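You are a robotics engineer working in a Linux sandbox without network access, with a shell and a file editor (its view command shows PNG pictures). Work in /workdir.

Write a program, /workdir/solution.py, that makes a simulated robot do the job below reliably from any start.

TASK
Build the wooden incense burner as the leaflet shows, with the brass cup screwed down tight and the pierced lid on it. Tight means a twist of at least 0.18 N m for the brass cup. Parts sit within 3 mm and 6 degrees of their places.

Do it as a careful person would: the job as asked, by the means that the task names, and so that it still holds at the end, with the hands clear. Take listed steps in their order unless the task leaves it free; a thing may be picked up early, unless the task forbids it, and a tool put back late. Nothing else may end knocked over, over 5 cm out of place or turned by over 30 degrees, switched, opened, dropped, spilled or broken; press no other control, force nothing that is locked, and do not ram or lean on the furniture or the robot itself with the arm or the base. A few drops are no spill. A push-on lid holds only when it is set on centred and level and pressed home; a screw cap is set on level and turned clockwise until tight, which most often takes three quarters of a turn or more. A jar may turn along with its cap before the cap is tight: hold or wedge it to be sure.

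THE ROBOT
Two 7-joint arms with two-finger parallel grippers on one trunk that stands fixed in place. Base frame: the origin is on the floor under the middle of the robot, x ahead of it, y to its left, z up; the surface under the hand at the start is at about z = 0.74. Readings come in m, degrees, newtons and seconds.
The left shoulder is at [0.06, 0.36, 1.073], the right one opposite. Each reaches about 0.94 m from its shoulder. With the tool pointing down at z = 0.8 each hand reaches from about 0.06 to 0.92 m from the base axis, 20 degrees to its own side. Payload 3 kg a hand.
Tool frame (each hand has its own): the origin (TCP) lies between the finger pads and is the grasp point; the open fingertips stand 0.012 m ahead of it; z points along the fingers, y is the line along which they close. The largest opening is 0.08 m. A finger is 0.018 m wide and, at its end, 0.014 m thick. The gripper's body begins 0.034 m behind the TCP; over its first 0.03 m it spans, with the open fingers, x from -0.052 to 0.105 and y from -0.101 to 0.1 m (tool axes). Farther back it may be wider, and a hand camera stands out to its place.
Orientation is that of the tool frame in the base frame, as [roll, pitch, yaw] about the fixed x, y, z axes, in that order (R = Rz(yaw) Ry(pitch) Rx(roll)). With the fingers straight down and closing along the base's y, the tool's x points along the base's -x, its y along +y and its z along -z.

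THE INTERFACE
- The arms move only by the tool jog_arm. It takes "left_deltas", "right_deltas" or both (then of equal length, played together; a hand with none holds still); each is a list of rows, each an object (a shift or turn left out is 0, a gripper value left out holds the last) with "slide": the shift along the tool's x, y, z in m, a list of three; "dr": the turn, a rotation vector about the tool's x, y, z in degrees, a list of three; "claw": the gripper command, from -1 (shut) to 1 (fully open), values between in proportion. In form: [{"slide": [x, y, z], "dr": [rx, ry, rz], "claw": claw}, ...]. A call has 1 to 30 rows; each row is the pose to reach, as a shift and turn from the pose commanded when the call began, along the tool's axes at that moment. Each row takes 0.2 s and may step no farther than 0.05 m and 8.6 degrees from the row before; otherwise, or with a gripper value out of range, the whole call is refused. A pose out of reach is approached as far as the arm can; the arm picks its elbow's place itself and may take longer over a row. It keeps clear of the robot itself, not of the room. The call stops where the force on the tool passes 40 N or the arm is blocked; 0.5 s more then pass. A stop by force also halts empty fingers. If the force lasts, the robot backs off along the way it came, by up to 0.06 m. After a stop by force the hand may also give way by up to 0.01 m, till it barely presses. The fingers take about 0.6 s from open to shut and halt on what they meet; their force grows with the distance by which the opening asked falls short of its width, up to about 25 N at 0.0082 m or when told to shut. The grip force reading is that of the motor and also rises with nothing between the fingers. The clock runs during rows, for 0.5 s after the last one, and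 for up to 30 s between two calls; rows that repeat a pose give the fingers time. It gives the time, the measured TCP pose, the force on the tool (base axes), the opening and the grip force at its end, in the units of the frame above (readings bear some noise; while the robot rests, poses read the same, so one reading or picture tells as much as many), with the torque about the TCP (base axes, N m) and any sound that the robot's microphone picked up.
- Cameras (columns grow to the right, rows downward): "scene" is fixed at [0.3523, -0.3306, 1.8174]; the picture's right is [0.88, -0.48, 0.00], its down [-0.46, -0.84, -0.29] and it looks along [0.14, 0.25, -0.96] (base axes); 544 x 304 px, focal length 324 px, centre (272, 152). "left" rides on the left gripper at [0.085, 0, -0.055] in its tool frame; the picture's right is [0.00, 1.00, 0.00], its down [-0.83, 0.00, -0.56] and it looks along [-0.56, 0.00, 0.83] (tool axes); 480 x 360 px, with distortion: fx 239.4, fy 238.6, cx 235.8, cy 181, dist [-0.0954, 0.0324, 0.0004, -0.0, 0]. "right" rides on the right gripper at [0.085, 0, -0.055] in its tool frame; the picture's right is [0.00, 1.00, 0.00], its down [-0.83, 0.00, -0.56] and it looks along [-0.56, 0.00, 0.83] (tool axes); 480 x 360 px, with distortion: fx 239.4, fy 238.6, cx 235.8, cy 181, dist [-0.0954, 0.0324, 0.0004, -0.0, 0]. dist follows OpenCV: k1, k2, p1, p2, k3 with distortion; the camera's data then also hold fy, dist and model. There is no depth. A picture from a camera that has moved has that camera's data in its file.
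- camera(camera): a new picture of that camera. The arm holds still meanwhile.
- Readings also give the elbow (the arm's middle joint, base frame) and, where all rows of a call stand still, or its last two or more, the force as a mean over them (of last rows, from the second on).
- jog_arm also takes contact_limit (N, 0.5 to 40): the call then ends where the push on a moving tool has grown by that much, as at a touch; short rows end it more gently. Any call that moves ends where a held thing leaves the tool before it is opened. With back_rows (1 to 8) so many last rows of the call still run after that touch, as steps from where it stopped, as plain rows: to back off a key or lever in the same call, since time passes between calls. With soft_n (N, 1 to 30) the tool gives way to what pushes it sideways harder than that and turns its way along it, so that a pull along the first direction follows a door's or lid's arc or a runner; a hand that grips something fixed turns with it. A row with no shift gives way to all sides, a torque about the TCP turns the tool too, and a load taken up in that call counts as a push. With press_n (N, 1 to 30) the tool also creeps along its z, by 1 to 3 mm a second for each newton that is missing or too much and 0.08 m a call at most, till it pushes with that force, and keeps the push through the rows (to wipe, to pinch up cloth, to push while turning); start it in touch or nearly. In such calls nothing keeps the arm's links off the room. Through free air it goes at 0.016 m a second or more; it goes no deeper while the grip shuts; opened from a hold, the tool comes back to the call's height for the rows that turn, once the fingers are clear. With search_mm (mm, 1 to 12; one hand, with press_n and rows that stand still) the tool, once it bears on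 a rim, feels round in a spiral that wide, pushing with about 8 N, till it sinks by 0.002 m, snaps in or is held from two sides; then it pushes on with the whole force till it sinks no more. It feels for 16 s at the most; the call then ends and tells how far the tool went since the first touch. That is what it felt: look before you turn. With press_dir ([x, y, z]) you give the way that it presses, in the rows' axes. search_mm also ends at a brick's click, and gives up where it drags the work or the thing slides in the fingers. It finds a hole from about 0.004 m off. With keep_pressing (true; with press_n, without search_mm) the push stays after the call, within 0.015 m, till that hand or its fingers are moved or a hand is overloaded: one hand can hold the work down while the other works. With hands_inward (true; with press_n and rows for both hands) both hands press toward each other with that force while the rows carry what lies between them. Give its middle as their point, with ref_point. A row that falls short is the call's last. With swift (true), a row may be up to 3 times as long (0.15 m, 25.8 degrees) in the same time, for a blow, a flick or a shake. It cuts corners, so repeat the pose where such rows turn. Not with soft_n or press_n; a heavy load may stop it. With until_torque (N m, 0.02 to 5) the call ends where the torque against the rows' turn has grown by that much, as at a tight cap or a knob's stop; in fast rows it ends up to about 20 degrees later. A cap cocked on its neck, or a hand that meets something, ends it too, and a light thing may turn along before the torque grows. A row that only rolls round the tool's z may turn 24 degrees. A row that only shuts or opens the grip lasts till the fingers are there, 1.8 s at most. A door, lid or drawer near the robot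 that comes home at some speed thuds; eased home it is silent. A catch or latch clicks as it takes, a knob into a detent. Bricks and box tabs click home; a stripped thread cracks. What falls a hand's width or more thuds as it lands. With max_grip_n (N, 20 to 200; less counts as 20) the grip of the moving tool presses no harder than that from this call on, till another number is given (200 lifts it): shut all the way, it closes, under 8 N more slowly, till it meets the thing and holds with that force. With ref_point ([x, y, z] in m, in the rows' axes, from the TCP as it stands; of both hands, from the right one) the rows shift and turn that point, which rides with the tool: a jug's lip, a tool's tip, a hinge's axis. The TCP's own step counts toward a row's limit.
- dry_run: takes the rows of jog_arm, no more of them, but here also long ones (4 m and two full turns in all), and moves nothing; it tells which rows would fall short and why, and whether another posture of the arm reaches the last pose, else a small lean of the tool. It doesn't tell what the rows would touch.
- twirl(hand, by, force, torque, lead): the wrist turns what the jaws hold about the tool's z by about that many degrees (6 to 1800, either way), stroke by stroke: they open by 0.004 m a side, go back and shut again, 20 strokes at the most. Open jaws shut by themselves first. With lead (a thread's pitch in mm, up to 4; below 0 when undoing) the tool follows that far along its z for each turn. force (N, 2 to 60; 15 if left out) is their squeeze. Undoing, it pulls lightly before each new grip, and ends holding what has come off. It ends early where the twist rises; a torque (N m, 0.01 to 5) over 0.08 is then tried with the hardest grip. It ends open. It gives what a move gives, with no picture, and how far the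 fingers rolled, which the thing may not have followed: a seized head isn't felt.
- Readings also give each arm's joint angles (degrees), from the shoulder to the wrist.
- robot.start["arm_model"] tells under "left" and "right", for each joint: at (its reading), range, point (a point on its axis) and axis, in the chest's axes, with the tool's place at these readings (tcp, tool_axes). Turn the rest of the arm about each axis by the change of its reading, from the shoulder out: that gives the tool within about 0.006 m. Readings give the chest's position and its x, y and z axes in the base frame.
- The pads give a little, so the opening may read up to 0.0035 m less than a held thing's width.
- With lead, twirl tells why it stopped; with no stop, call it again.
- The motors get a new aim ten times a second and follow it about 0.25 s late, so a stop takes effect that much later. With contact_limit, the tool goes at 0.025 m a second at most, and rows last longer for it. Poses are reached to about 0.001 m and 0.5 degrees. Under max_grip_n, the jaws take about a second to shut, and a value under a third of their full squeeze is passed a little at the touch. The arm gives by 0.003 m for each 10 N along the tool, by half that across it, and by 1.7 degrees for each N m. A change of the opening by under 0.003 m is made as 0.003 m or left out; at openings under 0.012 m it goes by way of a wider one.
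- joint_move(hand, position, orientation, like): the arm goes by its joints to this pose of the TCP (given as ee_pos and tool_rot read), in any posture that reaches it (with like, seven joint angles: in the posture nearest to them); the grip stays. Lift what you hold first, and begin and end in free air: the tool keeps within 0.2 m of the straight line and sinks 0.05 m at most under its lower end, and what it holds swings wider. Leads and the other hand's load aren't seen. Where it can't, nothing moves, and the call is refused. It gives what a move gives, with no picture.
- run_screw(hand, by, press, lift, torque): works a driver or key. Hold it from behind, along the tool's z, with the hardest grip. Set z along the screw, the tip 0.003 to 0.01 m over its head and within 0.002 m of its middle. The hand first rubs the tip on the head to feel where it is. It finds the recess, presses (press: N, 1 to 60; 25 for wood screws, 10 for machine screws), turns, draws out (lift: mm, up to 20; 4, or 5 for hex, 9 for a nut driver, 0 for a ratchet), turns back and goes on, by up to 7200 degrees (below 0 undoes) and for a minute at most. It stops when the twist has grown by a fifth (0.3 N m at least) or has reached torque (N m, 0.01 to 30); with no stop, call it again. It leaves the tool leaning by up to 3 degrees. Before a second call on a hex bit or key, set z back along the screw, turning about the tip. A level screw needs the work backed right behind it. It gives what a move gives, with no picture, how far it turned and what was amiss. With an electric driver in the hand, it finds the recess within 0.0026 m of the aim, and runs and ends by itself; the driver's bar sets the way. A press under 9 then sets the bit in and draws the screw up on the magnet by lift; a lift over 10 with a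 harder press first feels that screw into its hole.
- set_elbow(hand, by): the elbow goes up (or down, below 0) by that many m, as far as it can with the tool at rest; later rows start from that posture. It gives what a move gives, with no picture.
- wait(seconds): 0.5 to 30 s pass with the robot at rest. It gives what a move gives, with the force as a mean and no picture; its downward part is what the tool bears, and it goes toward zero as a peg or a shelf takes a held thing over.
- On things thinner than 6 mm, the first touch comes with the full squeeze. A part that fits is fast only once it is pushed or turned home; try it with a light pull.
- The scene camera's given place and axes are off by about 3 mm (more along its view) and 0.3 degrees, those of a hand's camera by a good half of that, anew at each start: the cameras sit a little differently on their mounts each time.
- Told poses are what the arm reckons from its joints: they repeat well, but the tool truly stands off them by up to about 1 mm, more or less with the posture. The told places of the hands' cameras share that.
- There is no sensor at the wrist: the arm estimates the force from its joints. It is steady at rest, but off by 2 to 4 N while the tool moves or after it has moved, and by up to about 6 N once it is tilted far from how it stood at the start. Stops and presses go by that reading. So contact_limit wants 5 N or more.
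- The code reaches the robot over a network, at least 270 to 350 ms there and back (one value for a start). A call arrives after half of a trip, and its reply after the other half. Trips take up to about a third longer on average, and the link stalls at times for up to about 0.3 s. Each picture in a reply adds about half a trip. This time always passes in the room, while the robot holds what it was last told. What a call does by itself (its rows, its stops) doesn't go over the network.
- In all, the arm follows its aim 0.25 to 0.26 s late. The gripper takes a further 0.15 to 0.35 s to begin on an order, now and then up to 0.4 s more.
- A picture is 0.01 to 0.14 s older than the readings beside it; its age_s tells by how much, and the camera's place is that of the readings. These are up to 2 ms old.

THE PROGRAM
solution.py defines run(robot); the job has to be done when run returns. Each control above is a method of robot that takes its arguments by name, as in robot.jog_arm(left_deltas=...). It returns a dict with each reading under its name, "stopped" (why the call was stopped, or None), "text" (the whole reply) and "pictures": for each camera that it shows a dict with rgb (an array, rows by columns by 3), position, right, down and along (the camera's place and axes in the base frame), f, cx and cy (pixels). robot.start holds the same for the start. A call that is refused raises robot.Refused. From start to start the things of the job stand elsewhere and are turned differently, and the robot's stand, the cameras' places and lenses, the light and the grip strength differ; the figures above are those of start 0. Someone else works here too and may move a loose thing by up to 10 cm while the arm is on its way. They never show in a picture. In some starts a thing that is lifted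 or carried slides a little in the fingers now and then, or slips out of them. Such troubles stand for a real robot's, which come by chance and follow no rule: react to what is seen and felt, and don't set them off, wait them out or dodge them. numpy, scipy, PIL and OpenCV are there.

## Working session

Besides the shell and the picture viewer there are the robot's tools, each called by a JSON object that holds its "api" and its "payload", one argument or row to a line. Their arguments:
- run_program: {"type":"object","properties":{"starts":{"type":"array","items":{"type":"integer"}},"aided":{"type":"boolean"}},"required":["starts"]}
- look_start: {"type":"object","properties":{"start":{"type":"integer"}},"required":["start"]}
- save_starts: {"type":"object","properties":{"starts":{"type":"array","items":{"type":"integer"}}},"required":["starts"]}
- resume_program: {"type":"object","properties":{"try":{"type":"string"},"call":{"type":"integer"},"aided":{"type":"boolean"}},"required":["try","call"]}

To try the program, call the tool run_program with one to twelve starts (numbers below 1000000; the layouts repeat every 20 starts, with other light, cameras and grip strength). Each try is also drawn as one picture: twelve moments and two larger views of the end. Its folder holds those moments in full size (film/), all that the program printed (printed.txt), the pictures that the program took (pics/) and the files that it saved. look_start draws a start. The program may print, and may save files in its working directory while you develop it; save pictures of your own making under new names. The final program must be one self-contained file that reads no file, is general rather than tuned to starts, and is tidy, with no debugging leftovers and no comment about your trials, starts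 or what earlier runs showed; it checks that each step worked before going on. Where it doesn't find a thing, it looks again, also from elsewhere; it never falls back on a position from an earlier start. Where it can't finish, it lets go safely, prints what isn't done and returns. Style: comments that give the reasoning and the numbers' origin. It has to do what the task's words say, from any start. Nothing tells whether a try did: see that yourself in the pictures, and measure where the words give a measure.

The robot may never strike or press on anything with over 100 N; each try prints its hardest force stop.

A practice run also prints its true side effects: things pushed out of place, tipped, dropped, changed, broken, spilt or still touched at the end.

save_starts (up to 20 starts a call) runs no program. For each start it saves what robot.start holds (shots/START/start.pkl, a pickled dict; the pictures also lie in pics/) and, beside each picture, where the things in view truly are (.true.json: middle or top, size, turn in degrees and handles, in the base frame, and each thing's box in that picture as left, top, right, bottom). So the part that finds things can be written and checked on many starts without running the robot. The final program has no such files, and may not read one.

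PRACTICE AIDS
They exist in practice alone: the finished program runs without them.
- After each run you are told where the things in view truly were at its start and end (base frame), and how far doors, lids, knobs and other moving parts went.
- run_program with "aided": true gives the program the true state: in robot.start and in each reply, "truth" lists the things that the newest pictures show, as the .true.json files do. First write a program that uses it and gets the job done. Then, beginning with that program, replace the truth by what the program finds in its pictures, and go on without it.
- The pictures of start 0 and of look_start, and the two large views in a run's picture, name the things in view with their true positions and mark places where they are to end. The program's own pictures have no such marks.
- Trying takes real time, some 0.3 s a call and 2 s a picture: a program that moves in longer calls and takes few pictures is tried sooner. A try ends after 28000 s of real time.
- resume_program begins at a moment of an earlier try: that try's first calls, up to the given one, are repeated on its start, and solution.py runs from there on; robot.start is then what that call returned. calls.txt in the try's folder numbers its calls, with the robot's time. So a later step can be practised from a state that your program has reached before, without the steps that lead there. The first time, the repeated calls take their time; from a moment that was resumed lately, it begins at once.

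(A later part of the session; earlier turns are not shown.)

```bash
cd /workdir && ls && cat src/a_shapes.py
```

```text
aided.py
base.py
cal1.py
cal2.py
cams.pkl
dev.py
geo.py
lay.py
mont.py
pics
runs
shots
solution.py
src
start0
t1.py
v
"""Builds the wooden incense burner: four pillars, the crown, the screwed cup, the lid.

Every part is found by fitting the edges of a small 3-D model to a picture from a hand's
camera.  Just before two parts are joined, the held part and the burner are measured in
one and the same picture, so that errors of the arm and of the camera's mount drop out.
Lengths are in metres and angles in degrees unless a name or comment says otherwise.
"""
from functools import lru_cache

import cv2
import numpy as np
from scipy.spatial.transform import Rotation

MM = 0.001
TABLE_Z = 0.74
UP = np.array([0.0, 0.0, 1.0])


# ---------------------------------------------------------------- poses

def turn(axis, angle):
    return Rotation.from_rotvec(unit(axis) * angle, degrees=True).as_matrix()


def rotvec(matrix):
    return Rotation.from_matrix(matrix).as_rotvec(degrees=True)


def rotmat(vector):
    return Rotation.from_rotvec(vector, degrees=True).as_matrix()


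def length(v):
    return np.linalg.norm(v, axis=-1)


def unit(v):
    v = np.asarray(v, float)
    return v / np.maximum(length(v), 1e-12)[..., None]


def wrap(angle, period=360.0):
    return (angle + period / 2) % period - period / 2


def bearing(v):
    return np.degrees(np.arctan2(v[1], v[0]))


def angle_between(a, b):
    return np.degrees(np.arctan2(length(np.cross(a, b)), np.dot(a, b)))


def swing(a, b):
    """The smallest rotation that takes direction a to direction b."""
    return turn(np.cross(a, b), angle_between(a, b))


class Pose:
    """A rigid placement; a @ b chains two of them, pose(points) places points."""

    def __init__(self, p=(0, 0, 0), R=None):
        self.p = np.array(p, float)
        self.R = np.eye(3) if R is None else R

    def __call__(self, points):
        return np.asarray(points, float) @ self.R.T + self.p

    def __matmul__(self, other):
        return Pose(self(other.p), self.R @ other.R)

    def inverse(self):
        return Pose(-self.R.T @ self.p, self.R.T)

    def shifted(self, by):
        return Pose(self.p + by, self.R)

    def raised(self, by):
        return self.shifted(UP * by)

    def at_height(self, height):
        return self.raised(height - self.height)

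    @property
    def height(self):
        return self.p[2] - TABLE_Z

    @property
    def axis(self):
        return self.R[:, 2]

    @property
    def yaw(self):
        return bearing(self.R[:, 1]) - 90

    @property
    def tilt(self):
        return angle_between(self.axis, UP)


def on_table(xy, yaw=0.0):
    return Pose([xy[0], xy[1], TABLE_Z], turn(UP, yaw))


# ---------------------------------------------------------------- models of the parts

WOOD, BRASS, GREY, OTHER = 1, 2, 3, 4


class Shape:
    """A mesh of flat quads, with the edges between them that a picture can show."""

    def __init__(self, quads, stuff, edges, sides, sharp):
        self.quads, self.stuff = quads, stuff    # corners and material of each face
        self.edges, self.sides = edges, sides    # ends of each edge, normals on its two sides
        self.sharp = sharp                       # edges that show inside the outline too
        self.normals = face_normals(quads)
        self.corners = np.unique(quads.reshape(-1, 3).round(6), axis=0)

    def placed(self, pose):
        return Shape(pose(self.quads), self.stuff, pose(self.edges), self.sides @ pose.R.T,
                     self.sharp)

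    def __add__(self, other):
        fields = ("quads", "stuff", "edges", "sides", "sharp")
        return Shape(*(np.concatenate([getattr(self, f), getattr(other, f)]) for f in fields))

    @property
    def middle(self):
        return (self.corners.min(0) + self.corners.max(0)) / 2


def face_normals(quads):
    return unit(np.cross(quads[..., 2, :] - quads[..., 0, :], quads[..., 3, :] - quads[..., 1, :]))


def circle(radius, z, x=0.0, y=0.0):
    count = 32 if radius > 10 else 16
    return ring_of(count, radius, z) + [x, y, 0]


def ring_of(count, radius, z):
    a = np.arange(count) * 2 * np.pi / count
    radius *= 1 + (np.pi / count) ** 2 / 6       # a polygon as wide as the circle on average
    return np.c_[radius * np.cos(a), radius * np.sin(a), np.full(count, z)]


def oblong(half_x, half_y, z, centre=0.0):
    signs = np.array([[1, -1], [1, 1], [-1, 1], [-1, -1]])
    return np.c_[signs * [half_x, half_y] + centre, np.full(4, z)]


def loft(rings, stuff):
    """The surface through rings (mm, anticlockwise), listed up the outside and then inward."""
    a = np.array(rings, float) * MM
    b = np.roll(a, -1, axis=1)
    quads = np.stack([a[:-1], b[:-1], b[1:], a[1:]], axis=2)
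    n = face_normals(quads)

    def pairs(*couples):
        return np.concatenate([np.stack(c, axis=2).reshape(-1, 2, 3) for c in couples])

    edges = pairs((a[1:-1], b[1:-1]), (a[:-1], a[1:]))
    sides = pairs((n[:-1], n[1:]), (n, np.roll(n, 1, axis=1)))
    sharp = (sides[:, 0] * sides[:, 1]).sum(1) < 0.45        # bends of over 63 degrees
    quads = quads.reshape(-1, 4, 3)
    return Shape(quads, np.full(len(quads), stuff), edges, sides, sharp)


def closed(profile):
    return [(0, profile[0][1]), *profile, (0, profile[-1][1])]


def turned(profile, stuff=BRASS):
    count = 32 if max(r for r, _ in profile) > 10 else 12
    return loft([ring_of(count, r, z) for r, z in closed(profile)], stuff)


def squared(profile):
    return loft([oblong(half, half, z) for half, z in closed(profile)], WOOD)


def mouth(radius, at):
    """The rim of a hole (radius in mm) in a face that looks up."""
    a = ring_of(16, radius, 0) * MM + at
    edges = np.stack([a, np.roll(a, -1, axis=0)], axis=1)
    return Shape(np.zeros((0, 4, 3)), np.zeros(0, int), edges, np.tile(UP, (16, 2, 1)),
                 np.ones(16, bool))


# Profiles as (radius or half width, height) in mm, measured on close-up pictures of the
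# parts.  A part's own origin is the middle of its underside.
FOOT_PROFILE = [(58, 0), (58, 12), (53, 12), (37, 41), (42, 41), (42, 56)]
ROD_PROFILE = [(2.7, 56), (2.7, 131)]
CROWN_PROFILE = [(42, 0), (42, 15), (53, 42), (47, 42), (37, 15)]
HORN_PROFILE = [(6.5, 42, 46.5), (2.2, 61, 55.8)]            # third: offset along x and y
PILLAR_PROFILE = [(3, 0), (4, 1.5), (4, 10), (8.5, 10), (8.5, 13), (5.2, 18), (8, 29), (8, 41),
                  (5.2, 52), (8.5, 57), (8.5, 60), (4, 60), (4, 68.5), (3, 70)]
CUP_PROFILE = [(18, 0), (18, 3), (10, 7), (10, 14), (24, 20), (26, 26), (26, 52), (23.5, 52),
               (23.5, 26)]
LID_PROFILE = [(22, 0), (22.5, 7), (27, 7), (27, 10), (24, 10), (20, 20), (13, 28), (4, 32),
               (4, 36), (7, 37), (7, 46), (3, 53)]
HOLE_RADII = [4.5, 3.75]

# Where the parts belong in the foot's frame: the pillars' 10 mm pegs sink into the foot and
# the crown, the cup stands on the crown's floor and the lid's lip sinks into the cup.
PEG = 10 * MM
PILLAR_SEATS = [Pose(np.array([28 * x, 28 * y, 46]) * MM)
                for x, y in ((1, 1), (-1, 1), (-1, -1), (1, -1))]
SEATS = {"crown": Pose(UP * 106 * MM), "cup": Pose(UP * 121 * MM), "lid": Pose(UP * 166 * MM)}
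ROD_TOP = 131 * MM
RACK_SEATS = [Pose(np.array([x, 0, 16]) * MM) for x in (-69, -23, 23, 69)]


def make_shapes():
    foot = squared(FOOT_PROFILE) + turned(ROD_PROFILE, OTHER)
    for seat in PILLAR_SEATS:
        foot += mouth(HOLE_RADII[0], seat.raised(PEG).p)
    crown = squared(CROWN_PROFILE) + mouth(HOLE_RADII[1], UP * CROWN_PROFILE[-1][1] * MM)
    (_, low, inner), (_, high, outer) = HORN_PROFILE
    horn = loft([oblong(half, half, z, centre) for half, z, centre in
                 [(0, low, inner), *HORN_PROFILE, (0, high, outer)]], BRASS)
    for yaw in (0, 90, 180, 270):
        crown += horn.placed(Pose(R=turn(UP, yaw)))
    rack = loft([oblong(100 * k, 30 * k, z) for k, z in closed([(1, 0), (1, 26)])], GREY)
    for seat in RACK_SEATS:
        rack += mouth(HOLE_RADII[0], seat.raised(PEG).p)
    return {"foot": foot, "crown": crown, "rack": rack, "pillar": turned(PILLAR_PROFILE),
            "cup": turned(CUP_PROFILE), "lid": turned(LID_PROFILE)}


SHAPES = make_shapes()


class Thing:
    """A shape at a pose; score tells how well the last picture agreed with it (0 to 1)."""

    def __init__(self, shape, pose, score=0.0):
        self.shape, self.pose, self.score = shape, pose, score

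    @property
    def middle(self):
        return self.pose(self.shape.middle)
```

```bash
cd /workdir && cat src/b_vision.py && cat dev.py && cat cal2.py
```

```text
# ---------------------------------------------------------------- pictures

# A finger's side view as (outward from its pad's face, along the tool) in mm, in two convex
# pieces and about 1 mm too large; the fingers are 18 to 21 mm wide.
FINGER_PIECES = ([(-0.5, 9.7), (14.5, 9.7), (15.5, -7), (-0.5, -7)],
                 [(8, -6), (16, -5), (27, -24), (27, -36), (13, -36)])
# The pad's face toward the camera (x), its thickness, and its front and back end (z), in mm.
PAD = [8.75, 9.3, 9.0, -6.2]


def ramp(x, zero, one):
    return np.clip((x - zero) / (one - zero), 0, 1)


def sample(image, uv):
    uv = uv.astype(np.float32)
    flat = uv.reshape(len(uv), -1, 2)
    values = cv2.remap(image, flat[..., 0], flat[..., 1], cv2.INTER_CUBIC,
                       borderMode=cv2.BORDER_REPLICATE)
    return values.reshape(uv.shape[:-1] + image.shape[2:])


class View:
    """One picture with its camera; tool and opening tell where the fingers hide it."""

    def __init__(self, picture, tool=None, opening=0.0, mount_error=(0, 0, 0)):
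        axes = np.array([picture["right"], picture["down"], picture["along"]], float).T
        self.pose = Pose(picture["position"], Rotation.from_matrix(axes).as_matrix())
        self.focal = np.array([picture["f"], picture.get("fy", picture["f"])])
        self.centre = np.array([picture["cx"], picture["cy"]])
        self.dist = np.array(picture.get("dist", np.zeros(5)), float)
        self.rgb = np.asarray(picture["rgb"], np.float32)
        self.size = np.array(self.rgb.shape[1::-1])
        self.tool, self.opening = tool, opening
        self.free = np.ones(self.rgb.shape[:2], np.uint8)
        if tool is not None:
            self.pose = self.pose.shifted(tool.R @ mount_error)
            self._mask_fingers()
        self._read_colours()

    def _mask_fingers(self):
        for side in (-1, 1):
            for piece in FINGER_PIECES:
                points = [(x * MM, side * (self.opening / 2 + y * MM), z * MM)
                          for y, z in piece for x in (-10.5, 10.5)]
                outline = cv2.convexHull(self.project(self.tool(points)).astype(np.float32))
                cv2.fillConvexPoly(self.free, outline.round().astype(np.int32), 0)
        self.free = cv2.erode(self.free, np.ones((3, 3), np.uint8))

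    def _read_colours(self):
        """The green paint of the table serves as the reference for cast and brightness."""
        smooth = cv2.GaussianBlur(self.rgb, (0, 0), 1.0)
        r, g, b = smooth.transpose(2, 0, 1)
        paint = (g > 1.12 * r) & (g > 1.2 * b) & (g > 35) & (self.free > 0)
        usual = np.array([80, 110, 66], np.float32)
        gain = usual / np.median(smooth[paint], axis=0) if paint.mean() > 0.02 else usual / usual
        hue, sat, val = cv2.split(cv2.cvtColor(smooth * gain, cv2.COLOR_RGB2HSV))
        hue = wrap(hue)
        lit = ramp(val, 12, 24)
        self.paint = ramp(hue, 62, 78) * ramp(hue, 170, 150) * ramp(sat, 0.15, 0.25) * lit
        self.white = ramp(sat, 0.3, 0.22) * ramp(val, 110, 135)
        self.likeness = {
            WOOD: ramp(hue, -5, 5) * ramp(hue, 38, 29) * ramp(sat, 0.2, 0.3) * lit,
            BRASS: ramp(hue, 26, 34) * ramp(hue, 80, 66) * ramp(sat, 0.5, 0.62) * lit,
            GREY: ramp(sat, 0.32, 0.22) * ramp(val, 165, 135) * ramp(val, 25, 40),
        }
        # Edges are sought in brightness and two colour differences, because brass in the
        # shade is no darker than the paint.  The root evens out contrast in dark corners.
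        r, g, b = np.sqrt(cv2.GaussianBlur(self.rgb, (0, 0), 0.6) * gain + 8).transpose(2, 0, 1)
        self.tones = cv2.merge([0.3 * r + 0.59 * g + 0.11 * b, r - g, 0.35 * (r + g) - 0.7 * b])

    def project(self, points):
        c = (np.asarray(points, float) - self.pose.p) @ self.pose.R
        x, y = (np.clip(c[..., k] / np.maximum(c[..., 2], 1e-3), -9, 9) for k in (0, 1))
        k1, k2, p1, p2, k3 = self.dist
        rr = np.minimum(x * x + y * y, 2.5)      # the lens formula only holds inside the picture
        scale = 1 + rr * (k1 + rr * (k2 + rr * k3))
        u = x * scale + 2 * p1 * x * y + p2 * (rr + 2 * x * x)
        v = y * scale + p1 * (rr + 2 * y * y) + 2 * p2 * x * y
        return np.stack([u, v], axis=-1) * self.focal + self.centre

    def shows(self, uv):
        inside = ((uv > 2) & (uv < self.size - 3)).all(-1)
        u, v = np.moveaxis(np.clip(uv.round(), 0, self.size - 1).astype(int), -1, 0)
        return inside & (self.free[v, u] > 0)

    def front_faces(self, things):
        """Corners (from the camera), normals, materials and owners of the faces turned to it."""
        found = []
        for index, thing in enumerate(things):
            quads = thing.pose(thing.shape.quads) - self.pose.p
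            normals = thing.shape.normals @ thing.pose.R.T
            keep = ((quads[:, 0] * normals).sum(1) < 0) & ((quads @ self.pose.axis).min(1) > 0.01)
            found.append((quads[keep], normals[keep], thing.shape.stuff[keep],
                          np.full(keep.sum(), index)))
        return [np.concatenate(column) for column in zip(*found)]

    def hidden(self, points, things):
        quads, normals, _, _ = self.front_faces(things)
        rays = points - self.pose.p
        rays = (rays - 1.5 * MM * unit(rays)).astype(np.float32)     # no edge hides itself
        behind = rays @ normals.T.astype(np.float32) < (quads[:, 0] * normals).sum(1)
        for k in range(4):
            wall = unit(np.cross(quads[:, k - 1], quads[:, k])).astype(np.float32)
            behind &= rays @ wall.T <= 1e-7
        return behind.any(1)

    def outline(self, thing, others=(), spacing=3.0):
        """Points along the visible edges of a thing, with the edges' normals in the picture."""
        shape = thing.shape
        to_eye = thing.pose.inverse()(self.pose.p) - shape.edges.mean(1)
        front = (shape.sides * to_eye[:, None]).sum(2) > 0
        ends = thing.pose(shape.edges[(front.sum(1) == 1) | (shape.sharp & front.all(1))])
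        uv = self.project(ends)
        spans = np.minimum(length(uv[:, 1] - uv[:, 0]), 300) + 1e-9
        total = np.cumsum(spans)
        along = np.arange(0.5, total[-1], max(spacing, total[-1] / 900))
        k = np.searchsorted(total, along)
        way = ends[k, 1] - ends[k, 0]
        points = ends[k, 1] - way * ((total[k] - along) / spans[k])[:, None]
        keep = self.shows(self.project(points))
        keep[keep] = ~self.hidden(points[keep], [thing, *others])
        return points[keep], self.across(points[keep], way[keep])

    def across(self, points, ways):
        tangent = unit(self.project(points + 0.1 * MM * unit(ways)) - self.project(points))
        return tangent[:, ::-1] * [1, -1]

    def edges_near(self, uv, normals, reach):
        """The four clearest edges along each normal: offsets in pixels and weights (0 to 1)."""
        offsets = np.arange(-reach - 1, reach + 1.25, 0.5)
        tangents = normals[:, ::-1] * [-1, 1]
        line = uv[:, None] + normals[:, None] * offsets[:, None]
        tones = sum(sample(self.tones, line + k * tangents[:, None]) for k in (-1.3, 0, 1.3)) / 3
        slope = length(tones[:, 2:] - tones[:, :-2])
        before, peak, after = slope[:, :-2], slope[:, 1:-1], slope[:, 2:]
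        height = np.where((peak > before) & (peak >= after), peak, 0)
        place = offsets[2:-2] + 0.25 * (after - before) / np.maximum(2 * peak - before - after, 1e-6)
        best = np.argsort(-height, axis=1)[:, :4]
        height = np.take_along_axis(height, best, 1)
        place = np.where(height > 0, np.take_along_axis(place, best, 1), 0)
        return place, ramp(height, 0.1, 0.55)    # grain and wood figure stay below 0.15


# ---------------------------------------------------------------- fitting models to pictures

def settle(residuals, weights, jacobian, prior, drift, reach):
    """Least squares in which each model point picks its own edge, ever more strictly.

    prior is the expected size of each unknown, drift how far they have gone already.
    """
    step = np.zeros(jacobian.shape[1])
    stiffness = 1 / np.asarray(prior, float) ** 2
    for width in np.geomspace(reach / 2, max(reach / 6, 0.6), 8):
        miss = residuals - (jacobian @ step)[:, None]
        belief = weights * np.exp(-0.5 * (miss / width) ** 2)
        belief /= belief.sum(1, keepdims=True) + 0.25
        trust = 0.3 / width ** 2                 # neighbouring points err together
        normal = trust * (jacobian.T * belief.sum(1)) @ jacobian + np.diag(stiffness)
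        pull = trust * jacobian.T @ (belief * miss).sum(1) - stiffness * (drift + step)
        step += np.linalg.solve(normal, pull)
    return step


# How freely a fit may move a thing: mm along and degrees about x, y, z.
ON_TABLE = (30, 30, 0.3, 0.01, 0.01, 30)
MEASURED = (10, 10, 2, 0.15, 0.15, 10)           # height and tilt soak up the camera's errors


def fit(view, thing, freedom, others=(), reaches=(8, 4, 2), frame=None):
    """Moves a thing until its edges lie on the picture's; frame gives the axes of freedom."""
    frame = frame or Pose(thing.middle)
    thing = Thing(thing.shape, thing.pose)
    drift = np.zeros(6)
    for reach in reaches:
        points, normals = view.outline(thing, others, 2.0 if reach < 4 else 3.5)
        if len(points) < 12:
            return thing
        uv = view.project(points)
        motions = [axis * MM for axis in frame.R.T]
        motions += [np.radians(np.cross(axis, points - frame.p)) for axis in frame.R.T]
        jacobian = np.stack([((view.project(points + 0.1 * m) - uv) * normals).sum(1) * 10
                             for m in motions], axis=1)
        residuals, weights = view.edges_near(uv, normals, reach)
        step = settle(residuals, weights, jacobian, freedom, drift, reach)
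        drift += step
        shift = frame.R @ step[:3] * MM
        thing.pose = Pose(frame.p + shift, rotmat(frame.R @ step[3:])) @ thing.pose.shifted(-frame.p)
        frame = frame.shifted(shift)
    miss = np.abs(residuals - (jacobian @ step)[:, None])
    thing.score = (ramp(weights, 0.05, 0.45) * ramp(miss, 1.5, 0.7)).max(1).mean()
    return thing


def pad_edges(view):
    """Points on three edges of each pad that face the camera, and those edges' directions."""
    x, thick, front, back = np.array(PAD) * MM
    points, ways = [], []
    for side in (-1, 1):
        inner, outer = side * view.opening / 2, side * (view.opening / 2 + thick)
        for a, b in (((x, outer, front), (x, outer, back)), ((x, inner, front), (x, outer, front)),
                     ((-x, inner, back), (-x, outer, back))):
            a, b = view.tool([a, b])
            points += [a + t * (b - a) for t in np.linspace(0.2, 0.8, 10)]
            ways += [b - a] * 10
    return np.array(points), np.array(ways)


def mount_error(view):
    """How far the camera sits off its told place (tool axes), from where it shows the pads."""
    points, ways = pad_edges(view)
    normals = view.across(points, ways)
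    drift = np.zeros(3)
    for reach in (10, 4, 2):
        seen = points - view.tool.R @ drift * MM
        uv = view.project(seen)
        jacobian = np.stack([((view.project(seen - 0.1 * MM * axis) - uv) * normals).sum(1) * 10
                             for axis in view.tool.R.T], axis=1)
        drift += settle(*view.edges_near(uv, normals, reach), jacobian, (5, 5, 5), drift, reach)
    return drift * MM


def paint_things(view, things):
    """Pictures of which material and which thing each pixel should show."""
    quads, _, stuff, owner = view.front_faces(things)
    corners = (view.project(quads + view.pose.p) * 16).round().astype(np.int32)
    canvas = np.zeros(view.free.shape + (2,), np.uint8)
    for k in np.argsort(-length(quads).max(1)):
        cv2.fillConvexPoly(canvas, corners[k], (int(stuff[k]), int(owner[k]) + 1), shift=4)
    return canvas[..., 0], canvas[..., 1].astype(int) - 1


import glob,pickle,json,os,time,sys
exec(''.join(open(f).read() for f in sorted(glob.glob('/workdir/src/*.py'))))
from geo import tile
def toolpose(l,h): return Pose(l[h+'_ee_pos'],Rotation.from_euler('xyz',l[h+'_tool_rot'],degrees=True).as_matrix())
def load(f,cal=True,me=None):
    d=pickle.load(open(f,'rb')); h=d.get('cam') or ('right' if '003_' in f or 'side' in f else 'left')
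    a=(d['pic'],toolpose(d['last'],h),d['last'][h+'_grip_width'])
    if me is None: me=mount_error(View(*a)) if cal else np.zeros(3)
    v=View(*a,me); v.me=me; v.h=h; v.truth=d['truth']; return v
def loadstart(s,h,cal=True):
    d=pickle.load(open(f'shots/{s}/start.pkl','rb'))
    if h=='scene': v=View(d['pictures'][h])
    else:
        a=(d['pictures'][h],toolpose(d,h),d[h+'_grip_width'])
        me=mount_error(View(*a)) if cal else np.zeros(3)
        v=View(*a,me); v.me=me
    v.truth=json.load(open(f'shots/{s}/pics/000_{h}.true.json'))['things']; return v
def truthings(truth):
    o=[]
    for t in truth:
        n=t['name'].split()[-1]
        if n in SHAPES and t['tilt']<5:
            th=Thing(SHAPES[n],Pose(np.array(t['centre'])-UP*t['size'][2]/2,turn(UP,t['yaw']))); th.name=n
            if abs(th.pose.height)<0.0012: th.pose=th.pose.at_height(0)
            o.append(th)
    return o
def draw(v,things,s=2,crop=None,txt=''):
    im=(255*(v.rgb[:,:,::-1]/255)**0.7).astype(np.uint8); im=cv2.resize(im,None,fx=s,fy=s,interpolation=cv2.INTER_CUBIC)
    for i,t in enumerate(things):
        p,n=v.outline(t,[o for o in things if o is not t],2.0)
        for u in v.project(p): cv2.circle(im,tuple(int(x) for x in ((u+.5)*s-.5).round()),0 if s<3 else 1,[(255,255,0),(255,0,255),(0,255,255)][i%3],-1)
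    cs,_=cv2.findContours(cv2.resize(1-v.free,None,fx=s,fy=s),0,1); cv2.drawContours(im,cs,-1,(0,0,255),1)
    if crop:
        c=(v.project(things[0].middle)*s).astype(int); c=np.clip(c,crop,np.array(im.shape[1::-1])-crop); im=im[c[1]-crop:c[1]+crop,c[0]-crop:c[0]+crop]
    im=np.ascontiguousarray(im[::-1,::-1] if v.tool is not None else im); cv2.putText(im,txt,(4,14),0,0.45,(255,255,255))
    return im
np.set_printoptions(precision=2,suppress=True,linewidth=160)
from dev import *
import dev
runs=sorted(glob.glob('runs/012_start*'))+['runs/006_start17','runs/003_start14','runs/004_start14']
def views(runs=runs):
  V=[]
  for r in runs:
    fs=[f for f in sorted(glob.glob(r+'/*.pkl')) if not ('start16' in r and os.path.basename(f)[:3] in('l_o','l_h','l_d','end','u_d'))]
    W=[load(f) for f in fs]
    me={h:np.median([v.me for v in W if v.h==h and v.opening>0.07] or [[0,0,0]],0) for h in('left','right')}
    for f,w in zip(fs,W):
        v=load(f,me=me[w.h]); v.f=f; v.T=truthings(v.truth); V.append(v)
  return V
def outline_idx(v,thing,others):
    shape=thing.shape; to_eye=thing.pose.inverse()(v.pose.p)-shape.edges.mean(1)
    front=(shape.sides*to_eye[:,None]).sum(2)>0
    idx=np.flatnonzero((front.sum(1)==1)|(shape.sharp&front.all(1))); ends=thing.pose(shape.edges[idx]); uv=v.project(ends)
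    sp=np.minimum(length(uv[:,1]-uv[:,0]),300)+1e-9; tot=np.cumsum(sp); al=np.arange(.5,tot[-1],2.); k=np.searchsorted(tot,al); t=1-(tot[k]-al)/sp[k]
    P=ends[k,0]+(ends[k,1]-ends[k,0])*t[:,None]; keep=v.shows(v.project(P)); keep[keep]=~v.hidden(P[keep],[thing,*others])
    return idx[k][keep],t[keep],P[keep],v.across(P[keep],(ends[k,1]-ends[k,0])[keep])
if __name__=='__main__':
  V=views()
  spec={
 'foot':(lambda p:dict(FOOT_PROFILE=[(58,0),(58,p[0]),(p[1],p[0]),(p[2],p[3]),(p[4],p[3]),(p[4],56)],ROD_PROFILE=[(p[5],56),(p[5],131)],HOLE_RADII=[p[6],3.75]),[12,53,37,41,42,2.7,4.5]),
 'crown':(lambda p:dict(CROWN_PROFILE=[(p[0],0),(p[0],p[1]),(p[2],p[3]),(p[4],p[3]),(p[5],p[6])],HORN_PROFILE=[(p[7],p[3],p[2]-p[7]),(p[8],61,58-p[8])],HOLE_RADII=[4.5,p[9]]),[42,15,53,42,47,37,15,6.5,2.2,3.75]),
 'pillar':(lambda p:dict(PILLAR_PROFILE=[(p[0],0),(4,p[1]),(4,10),(8.5,10),(8.5,p[2]),(p[3],p[4]),(p[5],p[6]),(p[7],p[8]),(p[9],p[10]),(8.5,p[11]),(8.5,60),(4,60),(4,70-p[1]),(p[0],70)]),[2.8,1.5,13,5.2,18,8,29,8,41,5.2,52,57]),
 'cup':(lambda p:dict(CUP_PROFILE=[(p[0],0),(p[0],p[1]),(p[2],7),(p[2],14),(p[3],p[4]),(26,p[5]),(26,52),(p[6],52),(p[6],p[7])]),[18,3,10,24,20,26,23.5,26]),
 'lid':(lambda p:dict(LID_PROFILE=[(p[0],0),(22.5,p[1]),(27,p[1]),(27,p[2]),(p[3],p[2]),(p[4],20),(p[5],28),(4,p[6]),(4,36),(7,p[7]),(7,p[8]),(p[9],53)]),[22,7,10,24,20,13,32,37,46,3]),
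  }
  for name,(mk,p) in spec.items():
    p=np.array(p,float); p0=p.copy()
    def shp(p):
        dev.__dict__.update(mk(p)); return dev.make_shapes()[name]
    items=[(v,t,t.pose) for v in V for t in v.T if t.name==name and length(t.middle-v.pose.p)<(0.27 if name in('foot','crown') else 0.25) and v.shows(v.project(t.middle))]
    if len(items)>120: items=items[::len(items)//100]
    for it in range(5):
        S=shp(p); dS=[(shp(p+.05*e).edges-S.edges)/.05 for e in np.eye(len(p))]
        A=np.eye(len(p))*2; b=-2*(p-p0); sc=[];err=[]
        for v,t,pose0 in items:
            oth=[o for o in v.T if o is not t]; sq=name in('foot','crown')
            fr=np.array([1.5,1.5,1,.3,.3,2] if sq else [1,1,.7,1,1,.001])
            th=fit(v,Thing(S,pose0),fr,oth,(5,3))
            if th.score<0.4: continue
            sc.append(th.score); err.append((th.pose.p-pose0.p)*1000)
            idx,tt,P,N=outline_idx(v,th,oth); uv=v.project(P)
            mo=[a*MM for a in np.eye(3)]+[np.radians(np.cross(a,P-th.middle)) for a in np.eye(3)]+[(d[idx,0]*(1-tt[:,None])+d[idx,1]*tt[:,None])@th.pose.R.T for d in dS]
            J=np.stack([((v.project(P+.1*m)-uv)*N).sum(1)*10 for m in mo],1); r,w=v.edges_near(uv,N,5)
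            wd=[2,1.5,1.2,1,.8][it]; be=w*np.exp(-.5*(r/wd)**2); be/=be.sum(1,keepdims=True)+.25
            H=.3*(J.T*be.sum(1))@J; g=.3*J.T@(be*r).sum(1); H[:6,:6]+=np.diag(1/fr**2)
            Hi=np.linalg.inv(H[:6,:6]); A+=H[6:,6:]-H[6:,:6]@Hi@H[:6,6:]; b+=g[6:]-H[6:,:6]@Hi@g[:6]
        p+=np.linalg.solve(A,b)*1.2
    shp(p); print(name,len(sc),len(items),'score',np.mean(sc).round(2),'err',np.mean(err,0),np.std(err,0)); print('  ',{k:np.round(v,1).tolist() for k,v in mk(p).items()})
```

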